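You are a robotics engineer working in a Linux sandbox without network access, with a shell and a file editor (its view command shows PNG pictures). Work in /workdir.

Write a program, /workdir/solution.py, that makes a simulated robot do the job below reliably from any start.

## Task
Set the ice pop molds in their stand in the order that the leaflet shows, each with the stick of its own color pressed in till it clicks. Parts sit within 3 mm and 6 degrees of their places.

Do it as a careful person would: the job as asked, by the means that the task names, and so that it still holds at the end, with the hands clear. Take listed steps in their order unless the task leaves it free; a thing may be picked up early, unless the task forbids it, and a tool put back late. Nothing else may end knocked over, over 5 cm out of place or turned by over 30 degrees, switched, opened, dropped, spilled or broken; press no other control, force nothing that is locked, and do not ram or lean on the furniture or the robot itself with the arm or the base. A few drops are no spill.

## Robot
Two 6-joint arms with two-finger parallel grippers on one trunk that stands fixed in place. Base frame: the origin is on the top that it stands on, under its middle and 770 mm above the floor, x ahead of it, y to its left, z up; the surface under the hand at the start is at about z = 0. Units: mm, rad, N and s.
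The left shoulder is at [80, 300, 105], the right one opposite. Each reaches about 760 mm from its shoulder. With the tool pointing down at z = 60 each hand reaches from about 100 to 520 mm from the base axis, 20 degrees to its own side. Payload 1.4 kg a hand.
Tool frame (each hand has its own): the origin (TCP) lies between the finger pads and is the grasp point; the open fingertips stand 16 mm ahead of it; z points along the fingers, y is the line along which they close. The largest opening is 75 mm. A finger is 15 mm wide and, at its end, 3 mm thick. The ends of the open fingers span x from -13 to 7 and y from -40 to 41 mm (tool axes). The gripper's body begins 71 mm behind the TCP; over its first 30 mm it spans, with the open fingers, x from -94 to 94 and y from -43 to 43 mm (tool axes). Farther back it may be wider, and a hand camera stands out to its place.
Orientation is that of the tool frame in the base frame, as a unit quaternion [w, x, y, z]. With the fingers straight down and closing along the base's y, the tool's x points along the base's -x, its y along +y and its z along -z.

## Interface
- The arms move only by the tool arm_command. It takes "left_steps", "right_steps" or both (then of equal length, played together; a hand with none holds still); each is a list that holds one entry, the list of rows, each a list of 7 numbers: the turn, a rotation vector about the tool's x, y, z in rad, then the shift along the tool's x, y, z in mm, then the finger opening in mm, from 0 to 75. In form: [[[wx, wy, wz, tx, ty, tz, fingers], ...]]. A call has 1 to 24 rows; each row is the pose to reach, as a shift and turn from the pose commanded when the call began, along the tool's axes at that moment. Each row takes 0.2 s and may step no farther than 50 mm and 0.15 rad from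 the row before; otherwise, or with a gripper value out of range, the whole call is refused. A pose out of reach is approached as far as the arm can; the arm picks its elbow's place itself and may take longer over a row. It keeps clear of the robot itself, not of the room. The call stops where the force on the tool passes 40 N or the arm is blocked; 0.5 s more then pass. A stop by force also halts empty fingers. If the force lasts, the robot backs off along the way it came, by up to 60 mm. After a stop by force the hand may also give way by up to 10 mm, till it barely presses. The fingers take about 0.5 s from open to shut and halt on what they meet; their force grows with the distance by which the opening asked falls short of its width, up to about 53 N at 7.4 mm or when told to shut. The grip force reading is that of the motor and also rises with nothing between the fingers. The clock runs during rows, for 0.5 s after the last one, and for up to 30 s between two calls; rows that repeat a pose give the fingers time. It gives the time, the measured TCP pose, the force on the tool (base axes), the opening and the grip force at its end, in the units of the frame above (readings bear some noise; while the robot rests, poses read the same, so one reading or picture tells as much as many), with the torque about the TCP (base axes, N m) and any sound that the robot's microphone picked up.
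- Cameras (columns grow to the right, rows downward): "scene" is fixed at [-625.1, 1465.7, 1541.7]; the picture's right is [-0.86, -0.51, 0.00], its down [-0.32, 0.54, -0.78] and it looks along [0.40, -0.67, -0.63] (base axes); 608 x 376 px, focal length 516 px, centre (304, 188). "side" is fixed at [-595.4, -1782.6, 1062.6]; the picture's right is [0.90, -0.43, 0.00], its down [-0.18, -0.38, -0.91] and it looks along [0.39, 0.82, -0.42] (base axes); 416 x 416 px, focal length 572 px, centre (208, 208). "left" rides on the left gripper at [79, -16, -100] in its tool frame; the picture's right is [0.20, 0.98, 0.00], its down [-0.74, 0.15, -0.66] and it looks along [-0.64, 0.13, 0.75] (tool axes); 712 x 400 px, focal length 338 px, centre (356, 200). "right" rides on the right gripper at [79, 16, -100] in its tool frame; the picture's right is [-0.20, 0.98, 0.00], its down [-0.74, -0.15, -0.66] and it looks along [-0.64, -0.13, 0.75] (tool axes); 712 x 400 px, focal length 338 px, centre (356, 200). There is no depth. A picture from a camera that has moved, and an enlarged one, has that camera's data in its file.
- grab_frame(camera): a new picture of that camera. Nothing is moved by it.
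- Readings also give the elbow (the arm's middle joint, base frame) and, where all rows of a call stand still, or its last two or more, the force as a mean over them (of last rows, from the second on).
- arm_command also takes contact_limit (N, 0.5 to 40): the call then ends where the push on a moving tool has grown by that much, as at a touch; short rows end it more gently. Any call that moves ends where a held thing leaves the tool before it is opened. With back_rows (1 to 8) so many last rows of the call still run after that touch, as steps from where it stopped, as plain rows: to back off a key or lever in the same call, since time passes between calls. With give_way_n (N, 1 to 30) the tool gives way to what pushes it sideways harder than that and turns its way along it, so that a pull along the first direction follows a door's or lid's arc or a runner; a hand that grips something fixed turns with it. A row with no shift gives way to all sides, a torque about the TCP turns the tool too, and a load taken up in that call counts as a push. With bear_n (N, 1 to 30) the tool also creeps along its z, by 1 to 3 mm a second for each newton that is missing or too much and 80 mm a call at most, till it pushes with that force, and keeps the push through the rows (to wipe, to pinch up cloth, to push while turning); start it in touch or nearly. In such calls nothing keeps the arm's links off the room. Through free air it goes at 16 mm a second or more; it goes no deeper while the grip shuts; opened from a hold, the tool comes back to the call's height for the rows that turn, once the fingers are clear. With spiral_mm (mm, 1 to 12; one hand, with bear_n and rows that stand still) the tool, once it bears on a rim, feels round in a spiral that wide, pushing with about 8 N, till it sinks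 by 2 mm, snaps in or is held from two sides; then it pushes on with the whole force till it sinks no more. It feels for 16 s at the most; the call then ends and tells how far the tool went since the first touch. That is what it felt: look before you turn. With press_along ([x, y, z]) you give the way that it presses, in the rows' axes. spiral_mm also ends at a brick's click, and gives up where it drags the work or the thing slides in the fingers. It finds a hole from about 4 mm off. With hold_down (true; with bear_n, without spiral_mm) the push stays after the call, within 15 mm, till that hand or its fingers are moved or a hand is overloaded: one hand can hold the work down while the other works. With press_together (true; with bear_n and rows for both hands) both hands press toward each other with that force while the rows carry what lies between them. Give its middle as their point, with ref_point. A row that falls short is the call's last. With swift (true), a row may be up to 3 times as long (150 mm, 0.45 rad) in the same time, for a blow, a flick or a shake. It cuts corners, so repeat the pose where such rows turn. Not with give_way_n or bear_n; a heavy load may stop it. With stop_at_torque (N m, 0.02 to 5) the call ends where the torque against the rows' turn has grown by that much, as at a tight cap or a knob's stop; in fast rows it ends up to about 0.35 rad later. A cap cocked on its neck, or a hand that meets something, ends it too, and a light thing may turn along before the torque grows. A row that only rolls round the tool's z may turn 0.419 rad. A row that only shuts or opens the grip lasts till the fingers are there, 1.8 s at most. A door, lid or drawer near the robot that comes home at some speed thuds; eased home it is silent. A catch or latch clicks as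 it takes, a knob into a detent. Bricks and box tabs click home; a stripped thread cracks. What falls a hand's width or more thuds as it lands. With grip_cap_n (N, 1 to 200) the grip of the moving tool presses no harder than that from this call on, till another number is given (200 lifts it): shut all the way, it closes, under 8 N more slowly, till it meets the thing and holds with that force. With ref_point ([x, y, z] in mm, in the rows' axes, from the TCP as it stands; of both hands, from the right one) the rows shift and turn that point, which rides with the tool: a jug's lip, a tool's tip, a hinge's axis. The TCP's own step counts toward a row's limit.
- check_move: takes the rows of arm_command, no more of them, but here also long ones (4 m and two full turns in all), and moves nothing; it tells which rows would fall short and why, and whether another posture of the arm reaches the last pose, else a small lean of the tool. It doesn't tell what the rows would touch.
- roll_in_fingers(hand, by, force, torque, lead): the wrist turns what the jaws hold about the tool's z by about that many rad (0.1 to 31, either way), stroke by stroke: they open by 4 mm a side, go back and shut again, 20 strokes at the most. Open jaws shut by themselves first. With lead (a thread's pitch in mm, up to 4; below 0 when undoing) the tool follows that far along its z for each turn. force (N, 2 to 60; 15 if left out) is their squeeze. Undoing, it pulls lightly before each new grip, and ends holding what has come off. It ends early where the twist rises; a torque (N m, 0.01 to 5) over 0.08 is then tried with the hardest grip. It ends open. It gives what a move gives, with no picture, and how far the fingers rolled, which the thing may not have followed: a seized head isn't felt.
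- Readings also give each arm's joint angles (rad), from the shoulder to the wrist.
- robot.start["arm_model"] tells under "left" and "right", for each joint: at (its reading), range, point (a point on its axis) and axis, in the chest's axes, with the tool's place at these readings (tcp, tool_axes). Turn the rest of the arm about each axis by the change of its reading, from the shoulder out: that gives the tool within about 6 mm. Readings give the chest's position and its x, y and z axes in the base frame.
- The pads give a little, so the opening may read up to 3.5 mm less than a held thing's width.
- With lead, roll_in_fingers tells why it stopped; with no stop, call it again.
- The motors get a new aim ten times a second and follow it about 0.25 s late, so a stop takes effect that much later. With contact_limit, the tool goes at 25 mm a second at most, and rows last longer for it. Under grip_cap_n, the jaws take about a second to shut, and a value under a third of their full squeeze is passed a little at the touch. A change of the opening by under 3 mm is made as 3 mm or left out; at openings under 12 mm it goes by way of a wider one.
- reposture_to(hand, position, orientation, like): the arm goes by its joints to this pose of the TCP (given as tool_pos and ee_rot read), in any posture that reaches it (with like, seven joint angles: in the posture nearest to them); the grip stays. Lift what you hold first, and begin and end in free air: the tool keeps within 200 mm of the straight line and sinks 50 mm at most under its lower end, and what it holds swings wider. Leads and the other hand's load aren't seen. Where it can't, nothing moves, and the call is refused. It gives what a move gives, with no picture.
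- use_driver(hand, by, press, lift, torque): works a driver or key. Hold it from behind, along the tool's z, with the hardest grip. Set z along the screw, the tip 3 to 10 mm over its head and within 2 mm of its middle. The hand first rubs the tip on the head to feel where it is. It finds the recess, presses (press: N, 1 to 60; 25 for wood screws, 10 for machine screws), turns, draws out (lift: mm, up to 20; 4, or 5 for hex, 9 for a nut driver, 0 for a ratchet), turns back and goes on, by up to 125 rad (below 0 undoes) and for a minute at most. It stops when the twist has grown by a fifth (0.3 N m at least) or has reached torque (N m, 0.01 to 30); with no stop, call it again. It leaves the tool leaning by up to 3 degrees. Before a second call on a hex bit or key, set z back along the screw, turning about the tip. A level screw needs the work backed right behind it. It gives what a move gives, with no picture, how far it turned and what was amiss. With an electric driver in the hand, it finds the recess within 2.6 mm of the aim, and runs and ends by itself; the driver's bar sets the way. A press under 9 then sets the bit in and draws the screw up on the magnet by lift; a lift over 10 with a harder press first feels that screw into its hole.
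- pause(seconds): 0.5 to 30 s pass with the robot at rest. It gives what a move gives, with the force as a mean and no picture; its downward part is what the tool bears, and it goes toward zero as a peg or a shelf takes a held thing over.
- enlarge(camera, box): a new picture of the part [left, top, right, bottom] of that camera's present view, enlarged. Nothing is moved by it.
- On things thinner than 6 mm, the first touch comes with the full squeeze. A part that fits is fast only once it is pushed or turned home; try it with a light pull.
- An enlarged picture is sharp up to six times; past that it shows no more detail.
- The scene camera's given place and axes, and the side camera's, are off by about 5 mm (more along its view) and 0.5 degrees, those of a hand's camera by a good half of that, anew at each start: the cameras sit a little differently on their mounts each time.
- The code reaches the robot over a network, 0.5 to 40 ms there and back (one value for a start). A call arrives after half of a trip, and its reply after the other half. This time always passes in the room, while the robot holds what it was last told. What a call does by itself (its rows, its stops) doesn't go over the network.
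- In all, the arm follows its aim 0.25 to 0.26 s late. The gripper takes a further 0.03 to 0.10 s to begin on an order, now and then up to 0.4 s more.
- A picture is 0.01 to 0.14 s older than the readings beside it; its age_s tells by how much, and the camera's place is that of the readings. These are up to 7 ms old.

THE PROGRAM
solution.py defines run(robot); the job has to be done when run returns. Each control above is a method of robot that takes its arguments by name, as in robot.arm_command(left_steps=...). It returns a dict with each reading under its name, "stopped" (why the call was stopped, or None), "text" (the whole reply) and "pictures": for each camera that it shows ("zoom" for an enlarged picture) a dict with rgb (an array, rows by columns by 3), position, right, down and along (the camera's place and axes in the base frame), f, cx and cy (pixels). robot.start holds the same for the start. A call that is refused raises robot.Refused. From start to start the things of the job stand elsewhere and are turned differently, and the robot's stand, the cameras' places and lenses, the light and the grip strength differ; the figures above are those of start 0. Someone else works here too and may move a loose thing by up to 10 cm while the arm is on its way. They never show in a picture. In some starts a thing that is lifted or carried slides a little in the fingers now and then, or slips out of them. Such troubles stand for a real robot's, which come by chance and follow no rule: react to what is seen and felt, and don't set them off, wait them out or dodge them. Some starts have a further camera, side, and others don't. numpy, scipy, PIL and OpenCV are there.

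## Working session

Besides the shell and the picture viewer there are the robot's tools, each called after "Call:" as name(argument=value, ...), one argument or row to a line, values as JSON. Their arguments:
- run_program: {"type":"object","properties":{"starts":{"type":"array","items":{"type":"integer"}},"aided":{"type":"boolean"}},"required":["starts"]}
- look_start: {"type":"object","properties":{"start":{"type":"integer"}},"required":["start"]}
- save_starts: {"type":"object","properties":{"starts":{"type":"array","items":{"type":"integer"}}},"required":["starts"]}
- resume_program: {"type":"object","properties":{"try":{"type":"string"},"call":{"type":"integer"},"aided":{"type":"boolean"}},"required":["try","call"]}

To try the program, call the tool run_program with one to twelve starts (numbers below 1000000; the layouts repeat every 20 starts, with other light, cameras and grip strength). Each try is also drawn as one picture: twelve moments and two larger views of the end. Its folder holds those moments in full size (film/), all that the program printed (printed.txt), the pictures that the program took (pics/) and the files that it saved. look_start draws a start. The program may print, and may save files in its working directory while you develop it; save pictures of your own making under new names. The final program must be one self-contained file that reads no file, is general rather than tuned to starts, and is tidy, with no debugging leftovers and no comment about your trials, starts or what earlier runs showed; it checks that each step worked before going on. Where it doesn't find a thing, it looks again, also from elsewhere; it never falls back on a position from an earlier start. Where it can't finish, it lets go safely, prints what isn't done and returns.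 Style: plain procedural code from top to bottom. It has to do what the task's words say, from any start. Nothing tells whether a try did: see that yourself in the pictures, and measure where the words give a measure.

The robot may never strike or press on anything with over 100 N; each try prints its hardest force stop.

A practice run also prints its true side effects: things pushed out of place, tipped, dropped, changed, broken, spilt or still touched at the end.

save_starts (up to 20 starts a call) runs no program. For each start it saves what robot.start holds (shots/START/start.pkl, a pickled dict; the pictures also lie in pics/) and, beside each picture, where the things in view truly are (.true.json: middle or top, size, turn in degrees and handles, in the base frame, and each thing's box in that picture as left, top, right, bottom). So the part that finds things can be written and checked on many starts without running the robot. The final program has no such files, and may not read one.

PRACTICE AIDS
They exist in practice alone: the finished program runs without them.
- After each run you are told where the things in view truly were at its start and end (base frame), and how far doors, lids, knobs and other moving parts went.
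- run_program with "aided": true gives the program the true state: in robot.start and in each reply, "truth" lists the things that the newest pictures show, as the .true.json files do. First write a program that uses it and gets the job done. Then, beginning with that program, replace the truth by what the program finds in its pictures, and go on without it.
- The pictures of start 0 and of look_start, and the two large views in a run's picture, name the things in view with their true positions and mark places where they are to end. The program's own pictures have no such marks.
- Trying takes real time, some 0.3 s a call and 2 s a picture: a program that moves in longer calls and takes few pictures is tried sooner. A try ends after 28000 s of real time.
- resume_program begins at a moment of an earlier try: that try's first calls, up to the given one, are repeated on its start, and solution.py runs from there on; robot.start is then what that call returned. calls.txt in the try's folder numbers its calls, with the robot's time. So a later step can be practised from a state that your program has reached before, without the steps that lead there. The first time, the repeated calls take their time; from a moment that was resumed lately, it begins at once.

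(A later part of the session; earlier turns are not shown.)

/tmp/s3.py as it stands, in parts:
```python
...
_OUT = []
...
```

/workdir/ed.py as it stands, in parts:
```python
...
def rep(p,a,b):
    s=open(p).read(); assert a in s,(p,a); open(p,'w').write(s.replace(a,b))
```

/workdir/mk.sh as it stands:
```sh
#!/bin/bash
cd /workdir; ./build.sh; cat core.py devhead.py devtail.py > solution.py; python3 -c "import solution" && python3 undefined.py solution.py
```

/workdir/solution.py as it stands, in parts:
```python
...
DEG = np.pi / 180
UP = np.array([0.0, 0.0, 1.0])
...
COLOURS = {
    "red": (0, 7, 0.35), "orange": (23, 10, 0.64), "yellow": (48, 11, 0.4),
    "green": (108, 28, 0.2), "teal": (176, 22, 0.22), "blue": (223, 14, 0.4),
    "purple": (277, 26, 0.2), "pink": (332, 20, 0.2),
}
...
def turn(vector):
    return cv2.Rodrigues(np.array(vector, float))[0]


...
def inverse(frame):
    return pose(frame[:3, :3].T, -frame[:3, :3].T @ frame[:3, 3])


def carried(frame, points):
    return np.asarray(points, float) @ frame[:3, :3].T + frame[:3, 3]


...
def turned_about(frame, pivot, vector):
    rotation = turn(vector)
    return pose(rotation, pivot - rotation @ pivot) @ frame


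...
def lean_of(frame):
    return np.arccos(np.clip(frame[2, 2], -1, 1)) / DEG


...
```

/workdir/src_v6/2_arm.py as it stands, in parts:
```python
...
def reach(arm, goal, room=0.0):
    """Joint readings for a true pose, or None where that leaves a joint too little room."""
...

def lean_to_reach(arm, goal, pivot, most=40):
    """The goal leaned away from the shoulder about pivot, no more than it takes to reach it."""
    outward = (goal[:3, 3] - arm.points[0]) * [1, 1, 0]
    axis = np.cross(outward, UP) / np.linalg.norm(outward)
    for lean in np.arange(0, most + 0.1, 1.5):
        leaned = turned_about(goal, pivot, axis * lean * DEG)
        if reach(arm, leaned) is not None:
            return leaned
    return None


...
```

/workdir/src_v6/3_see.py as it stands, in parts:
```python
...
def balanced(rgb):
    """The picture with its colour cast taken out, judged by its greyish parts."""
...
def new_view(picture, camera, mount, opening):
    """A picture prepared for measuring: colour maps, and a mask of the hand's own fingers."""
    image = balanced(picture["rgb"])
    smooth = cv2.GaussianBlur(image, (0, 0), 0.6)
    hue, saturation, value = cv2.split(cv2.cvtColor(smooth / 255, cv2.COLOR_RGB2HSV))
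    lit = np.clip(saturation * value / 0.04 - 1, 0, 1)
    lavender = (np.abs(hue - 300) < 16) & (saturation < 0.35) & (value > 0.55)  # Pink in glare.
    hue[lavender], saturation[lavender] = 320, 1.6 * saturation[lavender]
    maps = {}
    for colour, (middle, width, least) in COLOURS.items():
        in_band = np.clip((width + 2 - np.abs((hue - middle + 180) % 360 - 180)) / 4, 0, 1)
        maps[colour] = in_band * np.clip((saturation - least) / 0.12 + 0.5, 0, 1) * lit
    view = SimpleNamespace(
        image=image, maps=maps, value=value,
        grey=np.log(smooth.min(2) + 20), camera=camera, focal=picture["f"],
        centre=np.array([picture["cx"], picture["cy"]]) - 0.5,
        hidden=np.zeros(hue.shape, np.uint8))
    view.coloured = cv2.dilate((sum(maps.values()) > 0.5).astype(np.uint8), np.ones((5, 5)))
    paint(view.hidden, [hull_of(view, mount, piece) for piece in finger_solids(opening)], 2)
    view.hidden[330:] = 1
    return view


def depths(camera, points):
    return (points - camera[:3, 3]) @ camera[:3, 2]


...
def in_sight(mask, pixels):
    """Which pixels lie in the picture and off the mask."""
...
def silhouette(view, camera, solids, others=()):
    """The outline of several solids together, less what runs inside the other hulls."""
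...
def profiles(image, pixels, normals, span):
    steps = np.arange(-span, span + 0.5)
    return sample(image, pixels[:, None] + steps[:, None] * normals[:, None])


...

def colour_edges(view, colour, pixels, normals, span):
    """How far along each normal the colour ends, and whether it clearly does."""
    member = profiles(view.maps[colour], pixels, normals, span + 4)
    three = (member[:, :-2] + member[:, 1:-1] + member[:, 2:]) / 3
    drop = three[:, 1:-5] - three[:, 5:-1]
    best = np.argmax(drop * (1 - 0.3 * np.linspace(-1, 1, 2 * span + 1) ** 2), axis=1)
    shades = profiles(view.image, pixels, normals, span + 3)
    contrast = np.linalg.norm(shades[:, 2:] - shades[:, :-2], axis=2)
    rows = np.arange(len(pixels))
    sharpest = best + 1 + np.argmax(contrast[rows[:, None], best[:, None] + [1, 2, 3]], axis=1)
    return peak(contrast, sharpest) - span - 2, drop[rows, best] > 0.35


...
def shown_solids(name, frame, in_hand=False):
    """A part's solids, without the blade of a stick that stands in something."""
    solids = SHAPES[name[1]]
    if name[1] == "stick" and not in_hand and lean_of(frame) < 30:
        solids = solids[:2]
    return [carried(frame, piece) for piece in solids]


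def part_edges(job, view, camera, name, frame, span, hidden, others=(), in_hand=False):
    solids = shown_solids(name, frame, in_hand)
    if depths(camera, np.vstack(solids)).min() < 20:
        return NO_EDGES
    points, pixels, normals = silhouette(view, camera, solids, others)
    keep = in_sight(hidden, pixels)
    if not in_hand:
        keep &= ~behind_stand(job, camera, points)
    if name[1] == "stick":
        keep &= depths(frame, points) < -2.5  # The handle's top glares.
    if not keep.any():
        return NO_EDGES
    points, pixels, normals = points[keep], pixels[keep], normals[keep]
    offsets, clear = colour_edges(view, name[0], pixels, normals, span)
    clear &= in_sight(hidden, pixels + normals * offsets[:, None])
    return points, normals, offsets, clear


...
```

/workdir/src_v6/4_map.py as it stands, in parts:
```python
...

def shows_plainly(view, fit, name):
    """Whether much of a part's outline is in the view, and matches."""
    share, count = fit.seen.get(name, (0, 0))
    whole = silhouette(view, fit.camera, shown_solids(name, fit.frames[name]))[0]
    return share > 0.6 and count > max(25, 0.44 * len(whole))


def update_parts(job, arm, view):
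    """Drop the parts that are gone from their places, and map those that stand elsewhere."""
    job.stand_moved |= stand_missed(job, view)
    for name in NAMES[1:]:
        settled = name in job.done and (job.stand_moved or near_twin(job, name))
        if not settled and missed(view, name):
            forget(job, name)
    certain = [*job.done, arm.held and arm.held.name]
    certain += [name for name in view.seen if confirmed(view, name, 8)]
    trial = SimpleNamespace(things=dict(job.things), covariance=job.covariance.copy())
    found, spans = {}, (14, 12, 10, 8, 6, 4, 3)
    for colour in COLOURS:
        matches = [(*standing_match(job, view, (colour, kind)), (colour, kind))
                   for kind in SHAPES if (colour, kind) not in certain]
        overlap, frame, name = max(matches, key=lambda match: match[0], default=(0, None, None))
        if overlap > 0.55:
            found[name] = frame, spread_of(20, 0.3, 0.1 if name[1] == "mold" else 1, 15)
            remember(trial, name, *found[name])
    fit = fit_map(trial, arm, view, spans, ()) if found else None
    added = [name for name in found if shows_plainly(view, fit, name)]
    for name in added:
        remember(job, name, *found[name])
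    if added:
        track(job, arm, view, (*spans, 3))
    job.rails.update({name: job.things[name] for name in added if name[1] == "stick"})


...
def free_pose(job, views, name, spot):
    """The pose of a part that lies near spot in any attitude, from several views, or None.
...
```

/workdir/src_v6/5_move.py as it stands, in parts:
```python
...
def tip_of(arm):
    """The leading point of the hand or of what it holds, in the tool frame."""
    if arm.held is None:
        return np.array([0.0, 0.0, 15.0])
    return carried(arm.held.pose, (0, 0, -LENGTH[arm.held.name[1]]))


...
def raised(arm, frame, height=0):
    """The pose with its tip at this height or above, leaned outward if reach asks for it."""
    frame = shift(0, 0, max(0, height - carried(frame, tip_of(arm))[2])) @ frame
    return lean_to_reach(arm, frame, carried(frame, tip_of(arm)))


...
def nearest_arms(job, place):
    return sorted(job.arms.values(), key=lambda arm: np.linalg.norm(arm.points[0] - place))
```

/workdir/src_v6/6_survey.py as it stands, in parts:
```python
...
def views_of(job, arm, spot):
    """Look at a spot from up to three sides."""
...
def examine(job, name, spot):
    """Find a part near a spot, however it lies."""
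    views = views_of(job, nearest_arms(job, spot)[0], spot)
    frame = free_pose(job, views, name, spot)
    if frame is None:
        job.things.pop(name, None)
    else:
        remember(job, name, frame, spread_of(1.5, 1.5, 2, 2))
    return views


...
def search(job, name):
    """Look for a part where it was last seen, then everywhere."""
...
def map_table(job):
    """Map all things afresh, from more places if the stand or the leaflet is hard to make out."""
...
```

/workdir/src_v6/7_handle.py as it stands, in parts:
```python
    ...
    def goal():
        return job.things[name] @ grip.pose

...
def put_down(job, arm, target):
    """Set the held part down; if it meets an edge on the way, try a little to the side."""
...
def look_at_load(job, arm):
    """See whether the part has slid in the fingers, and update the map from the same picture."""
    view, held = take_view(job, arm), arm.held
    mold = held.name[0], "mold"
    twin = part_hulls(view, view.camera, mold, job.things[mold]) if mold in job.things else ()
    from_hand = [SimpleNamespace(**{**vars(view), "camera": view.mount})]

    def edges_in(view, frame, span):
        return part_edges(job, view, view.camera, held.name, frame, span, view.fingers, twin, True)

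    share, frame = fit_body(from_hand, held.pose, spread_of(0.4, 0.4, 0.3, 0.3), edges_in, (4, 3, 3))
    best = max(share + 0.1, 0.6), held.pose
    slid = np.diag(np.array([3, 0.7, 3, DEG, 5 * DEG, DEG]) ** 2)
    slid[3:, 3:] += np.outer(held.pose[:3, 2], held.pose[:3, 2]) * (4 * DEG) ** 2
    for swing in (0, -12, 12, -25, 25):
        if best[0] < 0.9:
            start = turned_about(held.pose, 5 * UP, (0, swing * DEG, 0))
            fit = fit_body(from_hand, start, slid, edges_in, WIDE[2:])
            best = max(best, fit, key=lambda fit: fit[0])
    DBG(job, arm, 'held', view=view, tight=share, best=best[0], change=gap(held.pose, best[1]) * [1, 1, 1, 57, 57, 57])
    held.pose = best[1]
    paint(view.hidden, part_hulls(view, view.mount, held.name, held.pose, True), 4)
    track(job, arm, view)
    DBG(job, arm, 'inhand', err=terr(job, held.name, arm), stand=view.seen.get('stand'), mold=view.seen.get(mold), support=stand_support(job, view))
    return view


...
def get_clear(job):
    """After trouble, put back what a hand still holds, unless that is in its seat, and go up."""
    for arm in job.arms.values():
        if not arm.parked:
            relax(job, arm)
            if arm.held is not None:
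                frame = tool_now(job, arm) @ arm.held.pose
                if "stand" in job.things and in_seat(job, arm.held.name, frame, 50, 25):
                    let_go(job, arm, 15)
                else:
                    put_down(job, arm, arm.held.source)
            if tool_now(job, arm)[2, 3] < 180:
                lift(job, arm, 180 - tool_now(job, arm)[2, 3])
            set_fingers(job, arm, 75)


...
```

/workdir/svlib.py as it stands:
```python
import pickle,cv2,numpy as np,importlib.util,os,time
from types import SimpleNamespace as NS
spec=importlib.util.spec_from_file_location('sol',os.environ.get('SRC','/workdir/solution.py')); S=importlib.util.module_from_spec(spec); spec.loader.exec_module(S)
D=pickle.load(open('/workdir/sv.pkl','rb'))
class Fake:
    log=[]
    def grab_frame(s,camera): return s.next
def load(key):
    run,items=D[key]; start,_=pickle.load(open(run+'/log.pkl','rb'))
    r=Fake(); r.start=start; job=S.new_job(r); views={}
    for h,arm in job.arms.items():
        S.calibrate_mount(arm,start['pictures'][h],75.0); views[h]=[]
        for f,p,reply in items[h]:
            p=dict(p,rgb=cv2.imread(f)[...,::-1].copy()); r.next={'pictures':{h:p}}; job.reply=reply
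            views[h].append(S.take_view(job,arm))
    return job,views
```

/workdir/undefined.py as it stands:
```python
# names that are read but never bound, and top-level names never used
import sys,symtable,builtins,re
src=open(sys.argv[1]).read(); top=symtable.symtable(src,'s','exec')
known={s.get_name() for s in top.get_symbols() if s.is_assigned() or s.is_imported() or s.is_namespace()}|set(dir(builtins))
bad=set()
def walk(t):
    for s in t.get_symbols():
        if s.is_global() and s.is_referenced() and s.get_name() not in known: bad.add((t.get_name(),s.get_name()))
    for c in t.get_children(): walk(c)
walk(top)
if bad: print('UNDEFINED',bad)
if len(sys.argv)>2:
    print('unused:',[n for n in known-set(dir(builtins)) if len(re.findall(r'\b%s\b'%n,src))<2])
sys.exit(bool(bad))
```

```bash
cd /workdir && export OMP_NUM_THREADS=1 OPENBLAS_NUM_THREADS=1 && cat > t46.py <<'E'
import cv2,numpy as np,glob,core as S,sys
fs=[f for f in sorted(glob.glob('runs/039_start5/pics/*_left.png')) if 258<=int(f.split('/')[-1][:-9])<=304]
print(fs)
ims=[];H=[]
for f in fs[:3]+fs[-1:]:
    rgb=cv2.imread(f)[...,::-1]
    im=S.balanced(rgb); sm=cv2.GaussianBlur(im,(0,0),0.6)
    h,s,v=cv2.split(cv2.cvtColor(sm/255,cv2.COLOR_RGB2HSV))
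    band=np.abs(h-25)<16
    sat=cv2.applyColorMap((np.clip(s,0,1)*255).astype(np.uint8),cv2.COLORMAP_JET)*band[...,None]
    val=cv2.applyColorMap((np.clip(v,0,1)*255).astype(np.uint8),cv2.COLORMAP_JET)*band[...,None]
    hue=cv2.applyColorMap((np.clip((h-9)/32,0,1)*255).astype(np.uint8),cv2.COLORMAP_JET)*band[...,None]
    ims.append(np.hstack([cv2.resize(x[::-1,::-1],None,fx=.6,fy=.6) for x in (im.astype(np.uint8)[...,::-1],sat,val,hue)]))
cv2.imwrite('v/a.png',np.vstack(ims))
E
python3 t46.py
```

```text
['runs/039_start5/pics/263_left.png', 'runs/039_start5/pics/271_left.png', 'runs/039_start5/pics/276_left.png', 'runs/039_start5/pics/278_left.png', 'runs/039_start5/pics/290_left.png', 'runs/039_start5/pics/293_left.png', 'runs/039_start5/pics/296_left.png']
```

View /workdir/v/a.png

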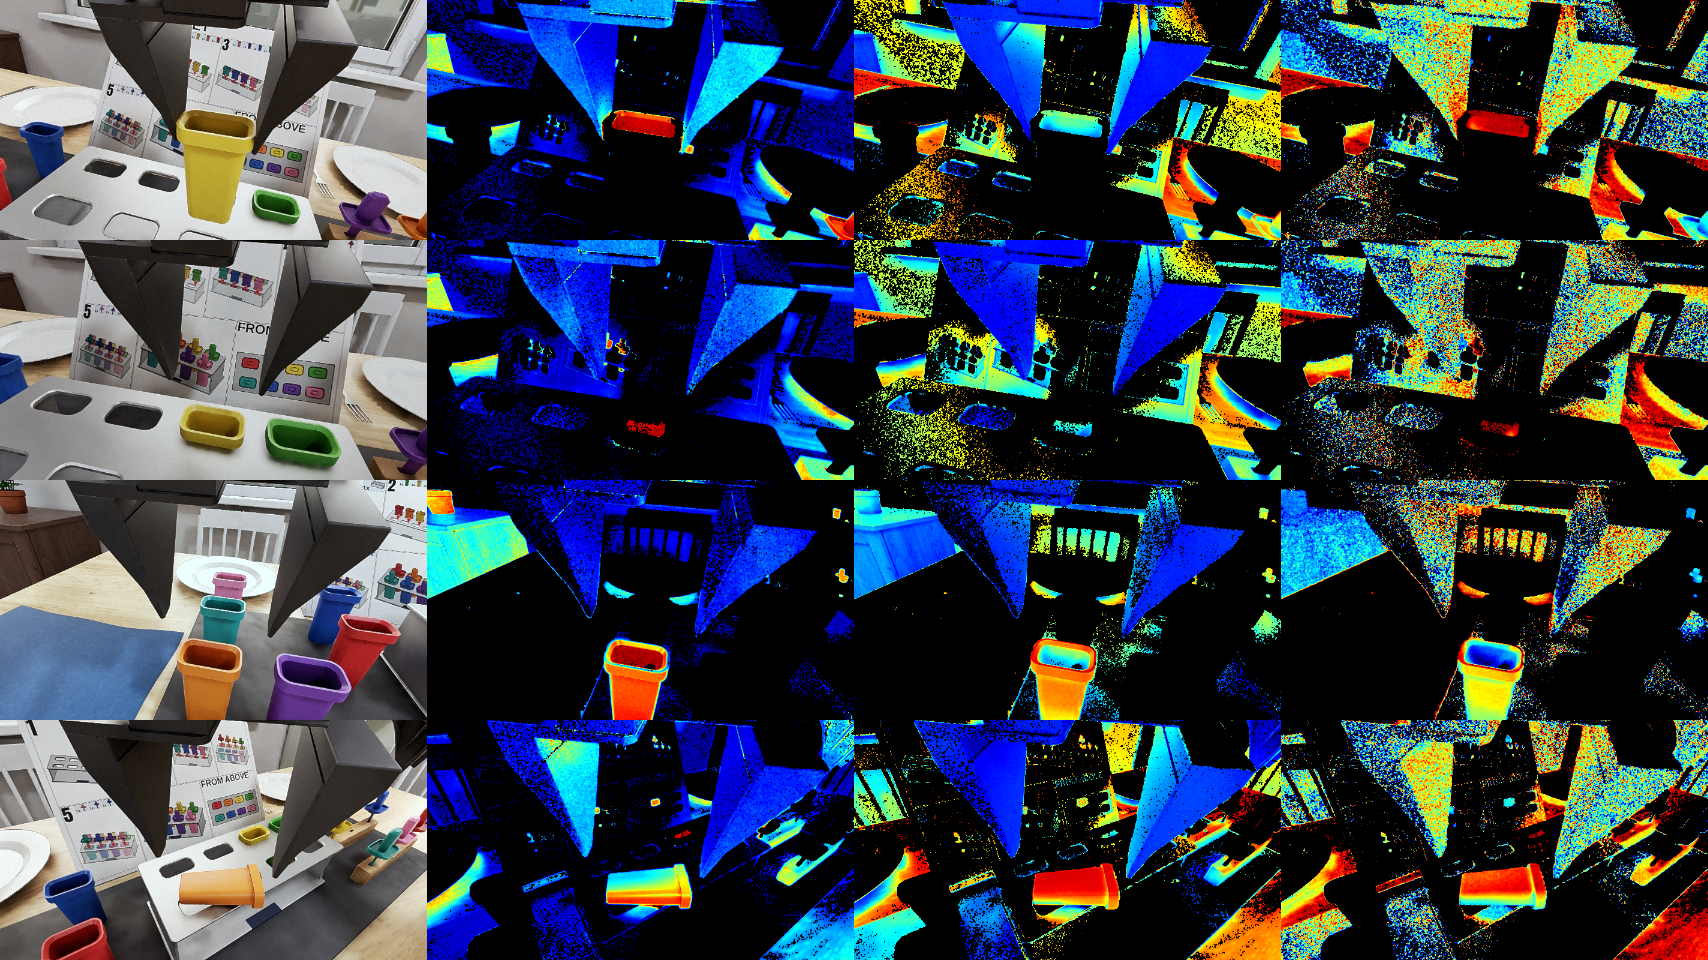

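```bash
cd /workdir && export OMP_NUM_THREADS=1 OPENBLAS_NUM_THREADS=1 && cat > e2.py <<'E'
from ed import *
rep('src/3_see.py','''    maps = {}
    for colour, (middle, width, least) in COLOURS.items():
        in_band = np.clip((width + 2 - np.abs((hue - middle + 180) % 360 - 180)) / 4, 0, 1)
        maps[colour] = in_band * np.clip((saturation - least) / 0.12 + 0.5, 0, 1) * lit
    view = SimpleNamespace(
        image=image, maps=maps, value=value,
''','''    maps, glare_maps = {}, {}
    for colour, (middle, width, least) in COLOURS.items():
        off_band = np.abs((hue - middle + 180) % 360 - 180) - width
        maps[colour] = (np.clip(0.5 - off_band / 4, 0, 1) * lit
                        * np.clip((saturation - least) / 0.12 + 0.5, 0, 1))
        pale = (off_band < 10) & (saturation > least / 2.5) & (value > 0.88)
        near = cv2.dilate((maps[colour] > 0.5).astype(np.float32), np.ones((45, 45)))
        glare_maps[colour] = np.maximum(maps[colour], 0.55 * near * pale)
    view = SimpleNamespace(
        image=image, maps=maps, glare_maps=glare_maps, value=value,
''')
rep('src/3_see.py','''def colour_edges(view, colour, pixels, normals, span):
    """How far along each normal the colour ends, and whether it clearly does."""
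    member = profiles(view.maps[colour], pixels, normals, span + 4)''','''def colour_edges(view, colour_map, pixels, normals, span):
    """How far along each normal the colour ends, and whether it clearly does."""
    member = profiles(colour_map, pixels, normals, span + 4)''')
rep('src/3_see.py','''    offsets, clear = colour_edges(view, name[0], pixels, normals, span)
''','''    maps = view.maps if in_hand or lean_of(frame) < 30 else view.glare_maps
    offsets, clear = colour_edges(view, maps[name[0]], pixels, normals, span)
''')
rep('src/3_see.py','''def depths(camera, points):''','''def altered(view, **changes):
    return SimpleNamespace(**{**vars(view), **changes})


def depths(camera, points):''')
rep('src/7_handle.py','''[SimpleNamespace(**{**vars(view), "camera": view.mount})]''','''[altered(view, camera=view.mount)]''')
rep('src/6_survey.py','''    """Find a part near a spot, however it lies."""
    views = views_of(job, nearest_arms(job, spot)[0], spot)
    frame = free_pose(job, views, name, spot)
    if frame is None:
''','''    """Find a part near a spot or under it, however it lies, even if its upper side glares."""
    spot = np.minimum(spot, (np.inf, np.inf, 75))
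    views = views_of(job, nearest_arms(job, spot)[0], spot)
    frame = free_pose(job, views, name, spot)
    if frame is None:
        frame = free_pose(job, [altered(view, maps=view.glare_maps) for view in views], name, spot)
    if frame is None:
''')
rep('src/4_map.py','''def shows_plainly(view, fit, name):
    """Whether much of a part's outline is in the view, and matches."""
    share, count = fit.seen.get(name, (0, 0))
    whole = silhouette(view, fit.camera, shown_solids(name, fit.frames[name]))[0]
    return''','''def shows_plainly(job, view, fit, name):
    """Whether much of a part's outline shows, and matches; nearly all, if it's mapped elsewhere."""
    share, count = fit.seen.get(name, (0, 0))
    whole = silhouette(view, fit.camera, shown_solids(name, fit.frames[name]))[1]
    if name in job.things:
        in_picture = in_sight(np.zeros_like(view.hidden), whole).all()
        return in_picture and share > 0.8 and count > max(25, 0.6 * len(whole))
    return''')
rep('src/4_map.py','shows_plainly(view, fit, name)]','shows_plainly(job, view, fit, name)]')
rep('src/2_arm.py','''def lean_to_reach(arm, goal, pivot, most=40):
    """The goal leaned away from the shoulder about pivot, no more than it takes to reach it."""
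    outward = (goal[:3, 3] - arm.points[0]) * [1, 1, 0]
    axis = np.cross(outward, UP) / np.linalg.norm(outward)
    for lean in np.arange(0, most + 0.1, 1.5):
        leaned = turned_about(goal, pivot, axis * lean * DEG)
        if reach(arm, leaned) is not None:
            return leaned
    return None''','''def lean_to_reach(arm, goal, pivot, most, ways=(0,)):
    """The goal leaned about pivot, no more than it takes to reach it; way 0 leans outward."""
    outward = (goal[:3, 3] - arm.points[0]) * [1, 1, 0]
    axis = np.cross(outward, UP) / np.linalg.norm(outward)
    for way in ways:
        for lean in np.arange(0, most + 0.1, 5 if way else 1.5):
            leaned = turned_about(goal, pivot, turn(way * DEG * UP) @ axis * lean * DEG)
            if reach(arm, leaned) is not None:
                return leaned
    return None''')
rep('src/5_move.py','''leaned outward if reach asks for it."""''','''leaned if reach asks for it."""''')
rep('src/5_move.py','''    return lean_to_reach(arm, frame, carried(frame, tip_of(arm)))''','''    ways = (0,) if arm.held is None else (0, 180, 90, -90)
    return lean_to_reach(arm, frame, carried(frame, tip_of(arm)), 40, ways)''')
rep('src/7_handle.py','''                else:
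                    put_down(job, arm, arm.held.source)''','''                else:
                    if lean_of(arm.held.source) > 30:
                        job.blocked.append(arm.held.source @ inverse(arm.held.pose))
                    put_down(job, arm, arm.held.source)''')
E
python3 e2.py && ./mkdrop.sh 0.35 mold 5 && cp solution.py /tmp/s5.py && SRC=/tmp/s5.py V=1 python3 rep.py 039_start5 2>&1 | cut -c1-200 | tail -22
```

```text
239 t165 held tight=1.00 best=1.10 change=[0. 0. 0. 0. 0. 0.]
239 t165 inhand err=[-0.8 -2.9 -0.8  0.4] stand=0.96/286 mold=None support=0.89
243 t169 entered h=-15.66 err=[ 0.6 -2.  -1.1  0.5]
244 t171 lowered h=7.81 err=[-0.7 -3.2 -0.7  0.4]
247 t173 seated seen=0.89/44 err=[-1.2 -3.  -0.5 -0.7]
249 t173 == orange mold hand=left tilt=20.00 askew=0.00 width=49.00 height=8 flip=0.00 cost=0.00
251 t177 check seen=0.81/85 err=[ 2.1 -2.8 -0.  -1.4]
253 t179 check seen=0.88/134 err=[ 2.2 -2.8  0.  -1.2]
258 t191 !! DROP orange mold k=12 n=16 at=[298.6, 75.0, 208.6] truth=([291.0, 84.0, 107.0], -31.0, 86, [90.0, 125.0])
259 t192 !! seat_part (('orange', 'mold'),): it slipped out of the fingers stop=None truth=([291.0, 84.0, 107.0], -31.0, 86, [90.0, 125.0])
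263 t197 close spot=[301.6  71.   75. ]
266 t201 close spot=[301.6  71.   75. ]
269 t204 close spot=[301.6  71.   75. ]
269 t204 hole share=0.05
269 t204 hole share=0.01
269 t204 free share=0.40 overlap=0.42 views=3 pose=[314.7 114.6  94.1] r[  8.  103.8  81.3] mid=[286.3  81.1  95.7] lean=92.17 truth=([291.0, 84.0, 107.0], -31.0, 86, [90.0, 125.0])
269 t204 rival share=0.18 overlap=0.34 lean=85.45
269 t204 hole share=0.11
269 t204 hole share=0.03
269 t204 free share=0.72 overlap=0.88 views=3 pose=[267.4  43.6 110.5] r[ 87.6  49.4 -95.5] mid=[290.6  80.9 107. ] lean=85.46 truth=([291.0, 84.0, 107.0], -31.0, 86, [90.0, 125.0])
269 t204 rival share=0.70 overlap=0.88 lean=85.97
DIVERGED at 272 arm_command check_move
```

```bash
cd /workdir && export OMP_NUM_THREADS=1 OPENBLAS_NUM_THREADS=1 && (python3 t45.py 0 > /tmp/t0.txt 2>&1 & python3 t45.py 1 > /tmp/t1.txt 2>&1; wait) ; cut -c1-170 /tmp/t0.txt /tmp/t1.txt | tail -24; ./mk.sh
```

```text
4 s115.80 lock 0.97 count=309 maha=1.30 s108.00 lock 0.96 count=300 maha=6.86 missing [] err [-1.9 -2. ] [2.4 1.5] 5 1
6 s102.20 lock 0.92 count=318 maha=2.13 s101.00 lock 0.94 count=300 maha=5.34 missing [] err [-1.7  2.4] [3.5 1.5] 5 1
8 s105.20 lock 0.94 count=308 maha=0.07 s98.20 lock 0.94 count=287 maha=4.59 missing [('pink', 'stick')] err [-2.3 -0.9] [4.3 1.8] 6 1
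10 s93.80 lock 0.88 count=332 maha=3.42 s88.80 lock 0.93 count=268 maha=2.26 missing [('orange', 'mold')] err [3.9 0.2] [2.4 2. ] 5 1
12 s82.40 lock 0.86 count=321 maha=0.12 s95.40 lock 0.94 count=281 maha=3.07 missing [] err [-0.6 -2. ] [3.  2.4] 6 1
40 s96.60 lock 0.90 count=309 maha=1.61 s78.75 lock 0.84 count=319 maha=11.30 missing [('orange', 'stick')] err [3.4 4.7] [4.6 2. ] 5 1
42 s95.00 lock 0.88 count=330 maha=0.62 s79.14 lock 0.85 count=310 maha=10.08 missing [] err [0.5 0.6] [1.9 2.3] 6 1
53 s103.60 lock 0.92 count=319 maha=1.03 s86.80 lock 0.90 count=267 maha=3.47 missing [] err [-8.7 -5.2] [4.4 3.2] 5 1
63 s120.20 lock 0.97 count=318 maha=3.71 s106.45 lock 0.94 count=305 maha=8.72 missing [('orange', 'stick')] err [9.3 2.1] [2.8 2.5] 7 1
65 s128.80 lock 0.97 count=347 maha=0.18 s51.61 lock 0.79 count=276 maha=2.46 missing [] err [-1.5 -3. ] [5.9 1.8] 6 1
5 s117.00 lock 0.97 count=314 maha=0.22 s97.00 lock 0.93 count=295 maha=1.84 missing [] err [-1.3 -3.2] [5.  2.1] 5 1
7 s123.40 lock 0.97 count=331 maha=2.93 s113.20 lock 0.97 count=302 maha=3.78 missing [] err [5.7 2.2] [2.3 1.1] 6 1
9 s90.40 lock 0.88 count=316 maha=0.18 s72.40 lock 0.86 count=275 maha=2.22 missing [] err [ 0.4 -2.5] [1.9 2.2] 6 1
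11 s102.40 lock 0.91 count=331 maha=0.18 s96.20 lock 0.91 count=303 maha=3.68 missing [] err [ 1.7 -2.7] [3.7 1.8] 7 1
13 s114.60 lock 0.97 count=309 maha=0.90 s94.60 lock 0.94 count=271 maha=4.60 missing [] err [-7.3 -7.1] [5.2 2.4] 5 1
41 s119.38 lock 0.98 count=310 maha=1.53 s103.40 lock 0.95 count=297 maha=1.22 missing [] err [-6.6 -2.4] [1.5 1.8] 4 1
43 s115.80 lock 0.95 count=326 maha=4.00 s109.60 lock 0.95 count=309 maha=10.00 missing [] err [7.1 2.4] [3.4 2.7] 6 1
54 s123.60 lock 0.98 count=319 maha=1.99 s96.20 lock 0.92 count=298 maha=6.17 missing [] err [3.  1.2] [3.1 1.9] 8 1
64 s121.20 lock 0.98 count=318 maha=1.09 s100.80 lock 0.93 count=302 maha=6.64 missing [('pink', 'stick'), ('orange', 'stick')] err [-0.6 -1.1] [2.3 1.4] 6 1
```

```bash
cd /workdir && cat t45.py svlib.py
```

```text
from svlib import *
import sys
TR={('green','mold'):(237,230),('purple','mold'):(237,305),('orange','mold'):(237,380),('red','mold'):(315,230),('teal','mold'):(315,380),('blue','mold'):(393,230),('yellow','mold'):(393,305),('pink','mold'):(393,380),
('red','stick'):(237,-360),('pink','stick'):(237,-285),('teal','stick'):(236,-210),('blue','stick'):(316,-360),('yellow','stick'):(316,-210),('green','stick'):(392,-360),('orange','stick'):(392,-285),('purple','stick'):(392,-210),'stand':(325,10)}
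S.take_turn=lambda *a:None; S.travel=lambda *a:None; S.lookout=lambda *a:None
for key in sorted(D,key=int)[int(sys.argv[1])::2]:
    job,views=load(key); S._OUT.clear()
    it={h:iter(v) for h,v in views.items()}
    tv=S.take_view
    def take(job,arm):
        try: return next(it[arm.hand])
        except StopIteration: raise S.Trouble('none')
    S.take_view=take; S.get_clear=lambda job:None
    try: S.map_table(job)
    except S.Trouble as e: print(e)
    S.take_view=tv
    E=np.array([job.things[n][:2,3]-TR[n] for n in TR if n in job.things])
    print(key,' '.join(l.split(' ',2)[2].split(' miss=')[0].replace('share=','').replace('stand score=','s') for l in S._OUT if ' survey ' not in l and 'surveyed' not in l),'missing',[n for n in TR if n not in job.things],'err',E.mean(0),np.abs(E-E.mean(0)).max(0),len(job.readings),len(set(job.readings)),flush=True)
import pickle,cv2,numpy as np,importlib.util,os,time
from types import SimpleNamespace as NS
spec=importlib.util.spec_from_file_location('sol',os.environ.get('SRC','/workdir/solution.py')); S=importlib.util.module_from_spec(spec); spec.loader.exec_module(S)
D=pickle.load(open('/workdir/sv.pkl','rb'))
class Fake:
    log=[]
    def grab_frame(s,camera): return s.next
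def load(key):
    run,items=D[key]; start,_=pickle.load(open(run+'/log.pkl','rb'))
    r=Fake(); r.start=start; job=S.new_job(r); views={}
    for h,arm in job.arms.items():
        S.calibrate_mount(arm,start['pictures'][h],75.0); views[h]=[]
        for f,p,reply in items[h]:
            p=dict(p,rgb=cv2.imread(f)[...,::-1].copy()); r.next={'pictures':{h:p}}; job.reply=reply
            views[h].append(S.take_view(job,arm))
    return job,views
```

```bash
cd /workdir && export OMP_NUM_THREADS=1 OPENBLAS_NUM_THREADS=1 && cat > t47.py <<'E'
from svlib import *
import sys
S.take_turn=lambda *a:None; S.travel=lambda *a:None; S.lookout=lambda *a:None
sp=S.shows_plainly; fg=S.forget
def plain(job,view,fit,name):
    r=sp(job,view,fit,name)
    if name[0] in ('orange','pink') or name in job.things:
        whole=S.silhouette(view, fit.camera, S.shown_solids(name, fit.frames[name]))[1]
        print('   ',name,r,'known' if name in job.things else '',fit.frames[name][:3,3],'%.2f/%d'%fit.seen.get(name,(0,0)),len(whole), job.things[name][:3,3] if name in job.things else '')
    return r
def forget(job,name): print('    forget',name,job.things[name][:3,3]); fg(job,name)
S.shows_plainly=plain; S.forget=forget
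for key in sys.argv[1:]:
    print(key)
    job,views=load(key); S._OUT.clear()
    it={h:iter(v) for h,v in views.items()}
    tv=S.take_view
    S.take_view=lambda job,arm: next(it[arm.hand]); S.get_clear=lambda job:None
    S._HOOK=lambda job,arm,tag,view,line: print(line[:60], {n[1]:'%.2f/%d'%v for n,v in view.seen.items() if n[0]=='orange'}) if tag=='survey' else 0
    S.map_table(job)
    S.take_view=tv
E
python3 t47.py 10 64 40
```

```text
10
0 t35 survey n=1 stand=0.88/332 {}
    ('pink', 'mold') True  [404.  377.7  97. ] 0.94/63 96 
0 t35 survey n=6 stand=0.91/110 {}
    ('pink', 'mold') False known [401.5 378.2  97. ] 0.82/39 66 [403.  377.9  97. ]
0 t35 survey n=7 stand=0.59/49 {}
    ('orange', 'mold') False  [241.1 374.4  97. ] 0.60/70 84 
0 t35 survey n=8 stand=0.81/182 {}
0 t35 survey n=8 stand=0.67/85 {}
0 t35 survey n=8 stand=0.86/576 {}
0 t35 survey n=9 stand=0.93/268 {}
    ('orange', 'stick') True  [ 393.3 -283.9  119. ] 0.80/46 56 
    ('pink', 'stick') False  [ 240.1 -283.1  119. ] 1.00/26 85 
0 t35 survey n=14 stand=0.81/102 {'stick': '0.76/46'}
0 t35 survey n=14 stand=0.78/69 {'stick': '0.62/32'}
    ('pink', 'stick') True  [ 239.4 -283.1  119.1] 0.95/60 67 
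0 t35 survey n=16 stand=0.91/172 {'stick': '0.72/40'}
0 t35 survey n=16 stand=0.99/85 {'stick': '0.73/49'}
0 t35 survey n=16 stand=0.84/516 {'stick': '0.76/55'}
64
0 t35 survey n=2 stand=0.98/318 {}
    ('pink', 'mold') True  [392.9 380.   96.9] 0.90/67 89 
0 t35 survey n=7 stand=0.93/106 {}
    ('orange', 'stick') False  [240.3 379.3 119. ] 0.37/30 89 
0 t35 survey n=7 stand=0.94/53 {}
    ('orange', 'mold') True  [235.4 378.6  96.9] 0.86/74 74 
0 t35 survey n=9 stand=0.98/159 {'mold': '0.85/74'}
0 t35 survey n=9 stand=1.00/83 {}
0 t35 survey n=9 stand=0.90/553 {}
0 t35 survey n=9 stand=0.93/302 {}
    ('pink', 'stick') False  [ 235.9 -284.2  119. ] 1.00/33 87 
0 t35 survey n=13 stand=0.77/56 {}
0 t35 survey n=14 stand=0.71/55 {}
    ('orange', 'stick') False  [ 387.  -285.1  119. ] 0.38/37 43 
    ('pink', 'stick') False  [ 237.3 -285.4  118.9] 0.59/66 73 
0 t35 survey n=15 stand=0.82/175 {}
    ('orange', 'mold') False known [ 438.3 -284.1   97. ] 0.31/59 59 [234.8 377.8  96.9]
0 t35 survey n=15 stand=0.80/80 {}
    ('orange', 'stick') False  [ 381.8 -276.4  119. ] 0.71/31 78 
0 t35 survey n=15 stand=0.88/478 {}
40
0 t34 survey n=2 stand=0.91/309 {}
    ('pink', 'mold') True  [391.  383.3  97. ] 0.88/69 94 
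0 t34 survey n=6 stand=0.90/84 {}
0 t34 survey n=7 stand=0.72/64 {}
    ('orange', 'mold') True  [234.8 382.4  96.9] 0.70/76 76 
0 t34 survey n=9 stand=0.80/177 {'mold': '0.70/76'}
0 t34 survey n=9 stand=0.72/86 {}
0 t34 survey n=9 stand=0.86/575 {}
0 t34 survey n=10 stand=0.84/319 {}
    ('pink', 'stick') False  [ 243.1 -279.8  119. ] 1.00/23 94 
0 t34 survey n=13 stand=0.99/116 {}
    ('orange', 'stick') False  [ 395.6 -279.   119. ] 0.47/43 54 
0 t34 survey n=14 stand=0.62/13 {}
    ('orange', 'stick') False  [ 395.  -279.1  119. ] 0.43/37 43 
    ('pink', 'stick') True  [ 241.6 -280.   119.2] 0.94/65 75 
0 t34 survey n=16 stand=0.95/131 {}
    ('orange', 'stick') False  [ 392.  -279.5  119. ] 0.31/48 55 
0 t34 survey n=16 stand=0.97/37 {}
0 t34 survey n=16 stand=0.76/499 {}
```

```bash
cd /workdir && export OMP_NUM_THREADS=1 OPENBLAS_NUM_THREADS=1 && cat > t48.py <<'E'
from svlib import *
import sys
rows=[]
for key,h,k in (('10','left',2),('40','right',1),('64','right',2),('63','right',1)):
    job,views=load(key); v=views[h][k]
    im=v.image.astype(np.uint8)[...,::-1]
    m=np.dstack([v.maps['orange']*255]*3).astype(np.uint8)
    rows.append(np.hstack([im[::-1,::-1],m[::-1,::-1]]))
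cv2.imwrite('v/a.png',cv2.resize(np.vstack(rows),None,fx=.8,fy=.8,interpolation=cv2.INTER_AREA))
E
python3 t48.py
```

```text
(no output)
```

View /workdir/v/a.png

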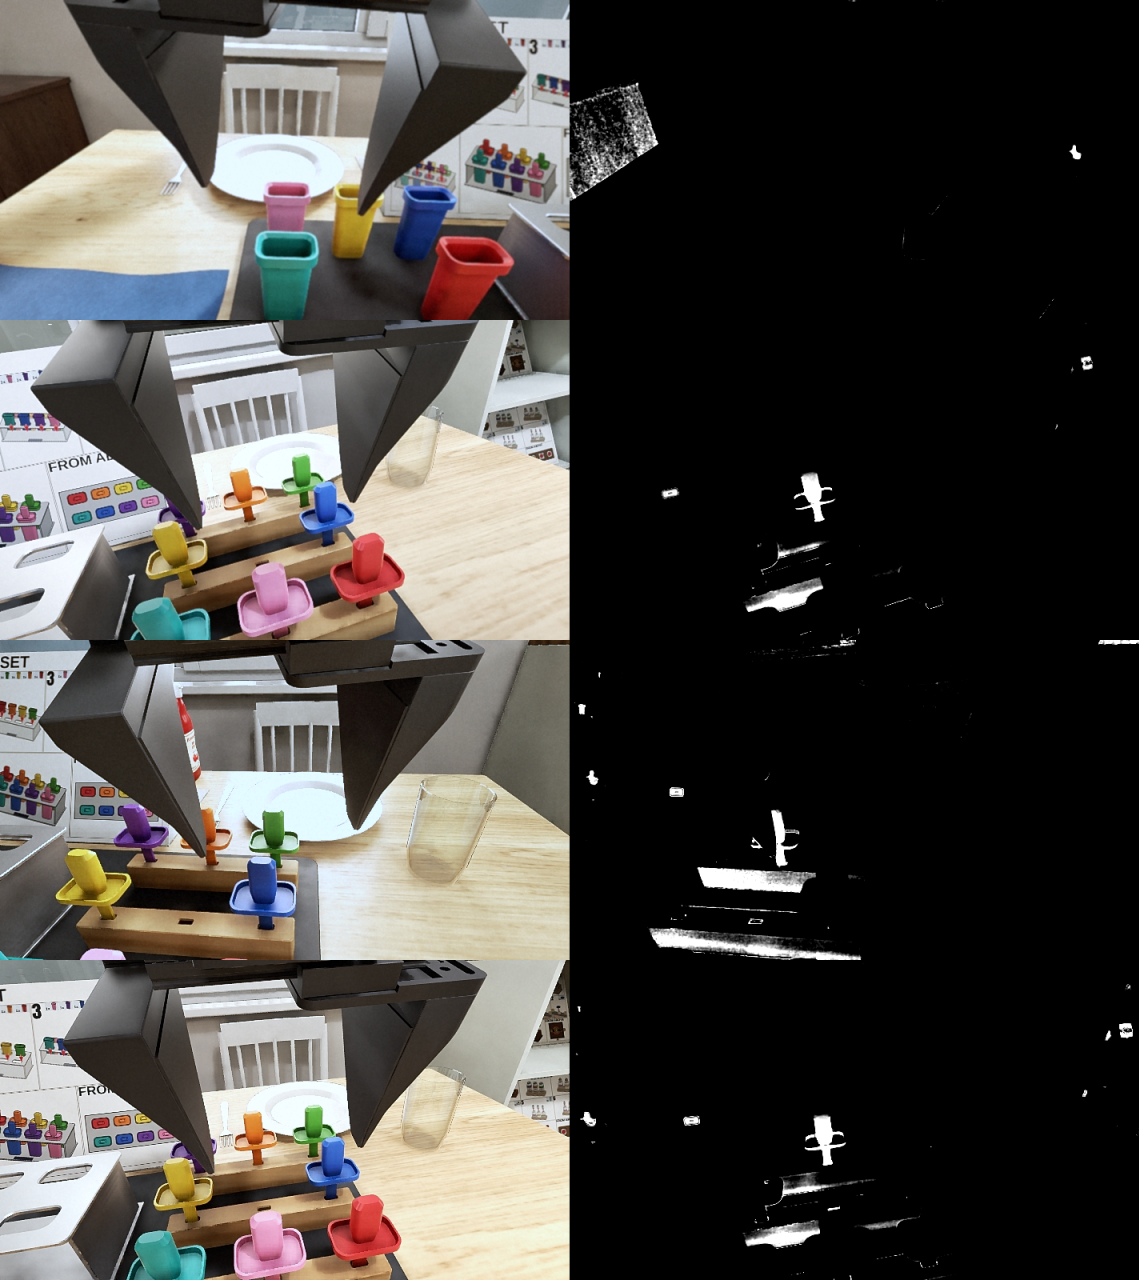

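```bash
cd /workdir && cat > stat5.py <<'E'
import glob,re,collections,numpy as np,sys
R=collections.defaultdict(list)
for f in sorted(glob.glob('runs/*/dbg.txt')):
    n=int(f.split('/')[1][:3])
    if n<int(sys.argv[1]): continue
    cur=None;k=0
    for l in open(f):
        m=re.search(r'== (\w+) (\w+)',l)
        if m: cur=m.groups();k=0
        m=re.search(r' (check|seated) seen=([\d.]+)/(\d+)',l)
        if m and cur:
            k+=1
            R[cur,m[1]+(str(k) if m[1]=='check' else '')].append((float(m[2]),int(m[3]),f.split('/')[1]))
for kind in ('mold','stick'):
  for c in 'red orange yellow green teal blue purple pink'.split():
    s='%s %s: '%(c,kind)
    for t in ('check1','check2','seated'):
        v=R[(c,kind),t]
        if v: s+=' | %s n=%d med %.2f/%d low %s'%(t,len(v),np.median([x[0] for x in v]),np.median([x[1] for x in v]),' '.join('%.2f'%x[0] for x in sorted(v)[:4]))
    print(s)
print(sorted(R[('orange','stick'),'check1']+R[('orange','stick'),'check2'])[:10])
print(sorted(R[('orange','stick'),'seated'])[:8])
E
python3 stat5.py 24; ls runs | cut -c1-3 | uniq -c | tail -22 | tr '\n' ' '
```

```text
red mold:  | check1 n=46 med 0.88/83 low 0.01 0.54 0.55 0.57 | check2 n=44 med 0.93/132 low 0.76 0.77 0.77 0.77 | seated n=38 med 0.91/44 low 0.64 0.65 0.67 0.69
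orange mold:  | check1 n=45 med 0.83/83 low 0.01 0.57 0.59 0.62 | check2 n=44 med 0.89/131 low 0.66 0.83 0.83 0.83 | seated n=39 med 0.64/45 low 0.38 0.44 0.56 0.57
yellow mold:  | check1 n=47 med 0.88/84 low 0.00 0.04 0.10 0.81 | check2 n=44 med 0.94/132 low 0.89 0.90 0.91 0.91 | seated n=39 med 0.81/45 low 0.58 0.60 0.67 0.68
green mold:  | check1 n=45 med 0.92/81 low 0.00 0.01 0.01 0.50 | check2 n=42 med 0.94/135 low 0.73 0.73 0.76 0.82 | seated n=39 med 0.98/45 low 0.71 0.74 0.76 0.77
teal mold:  | check1 n=67 med 0.99/83 low 0.00 0.00 0.04 0.83 | check2 n=53 med 0.95/133 low 0.72 0.73 0.74 0.75 | seated n=36 med 1.00/44 low 0.77 0.78 0.84 0.85
blue mold:  | check1 n=43 med 0.93/83 low 0.01 0.05 0.05 0.83 | check2 n=40 med 0.96/132 low 0.92 0.93 0.93 0.93 | seated n=38 med 0.94/44 low 0.62 0.70 0.70 0.73
purple mold:  | check1 n=50 med 0.94/82 low 0.07 0.75 0.77 0.79 | check2 n=46 med 0.94/130 low 0.78 0.78 0.79 0.79 | seated n=39 med 1.00/45 low 0.75 0.77 0.80 0.89
pink mold:  | check1 n=46 med 0.90/83 low 0.00 0.10 0.71 0.78 | check2 n=43 med 0.93/109 low 0.65 0.87 0.88 0.88 | seated n=38 med 0.79/45 low 0.69 0.70 0.70 0.71
red stick:  | check1 n=35 med 0.82/85 low 0.04 0.76 0.78 0.79 | check2 n=34 med 0.86/99 low 0.76 0.78 0.83 0.84 | seated n=28 med 0.85/61 low 0.74 0.76 0.77 0.78
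orange stick:  | check1 n=33 med 0.71/84 low 0.01 0.57 0.63 0.63 | check2 n=32 med 0.82/97 low 0.70 0.74 0.77 0.77 | seated n=31 med 0.74/61 low 0.34 0.59 0.60 0.61
yellow stick:  | check1 n=36 med 0.70/82 low 0.01 0.09 0.58 0.60 | check2 n=34 med 0.81/94 low 0.73 0.75 0.75 0.76 | seated n=30 med 0.77/58 low 0.61 0.67 0.67 0.68
green stick:  | check1 n=34 med 0.90/79 low 0.21 0.74 0.77 0.79 | check2 n=33 med 0.87/90 low 0.80 0.80 0.80 0.81 | seated n=29 med 0.94/56 low 0.66 0.70 0.71 0.72
teal stick:  | check1 n=38 med 0.91/86 low 0.03 0.05 0.57 0.69 | check2 n=35 med 0.85/98 low 0.75 0.77 0.77 0.79 | seated n=30 med 0.87/60 low 0.74 0.75 0.75 0.76
blue stick:  | check1 n=39 med 0.79/81 low 0.02 0.06 0.72 0.73 | check2 n=37 med 0.84/92 low 0.74 0.75 0.78 0.78 | seated n=34 med 0.77/57 low 0.02 0.02 0.02 0.66
purple stick:  | check1 n=35 med 0.93/81 low 0.71 0.73 0.73 0.75 | check2 n=35 med 0.89/95 low 0.62 0.73 0.78 0.78 | seated n=26 med 0.83/57 low 0.62 0.68 0.70 0.73
pink stick:  | check1 n=36 med 0.79/79 low 0.00 0.04 0.62 0.67 | check2 n=34 med 0.83/89 low 0.56 0.74 0.76 0.77 | seated n=29 med 0.81/57 low 0.60 0.61 0.64 0.65
[(0.01, 81, '037_start18'), (0.57, 84, '034_start42'), (0.63, 81, '028_start5'), (0.63, 83, '034_start53'), (0.63, 87, '036_start65'), (0.65, 74, '038_start19'), (0.65, 85, '028_start6'), (0.65, 85, '038_start2'), (0.67, 73, '034_start43'), (0.67, 82, '034_start54')]
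[(0.34, 50, '026_start4'), (0.59, 61, '028_start6'), (0.6, 57, '028_start8'), (0.61, 62, '034_start41'), (0.67, 55, '037_start15'), (0.69, 62, '036_start65'), (0.7, 61, '038_start19'), (0.71, 51, '034_start54')]
      1 018       1 019       1 020       1 021       1 022       1 023       1 024       1 025       4 026       1 027       6 028       1 029       1 030       1 031       3 032       8 033       6 034       4 035       3 036       4 037       3 038       5 039 
```

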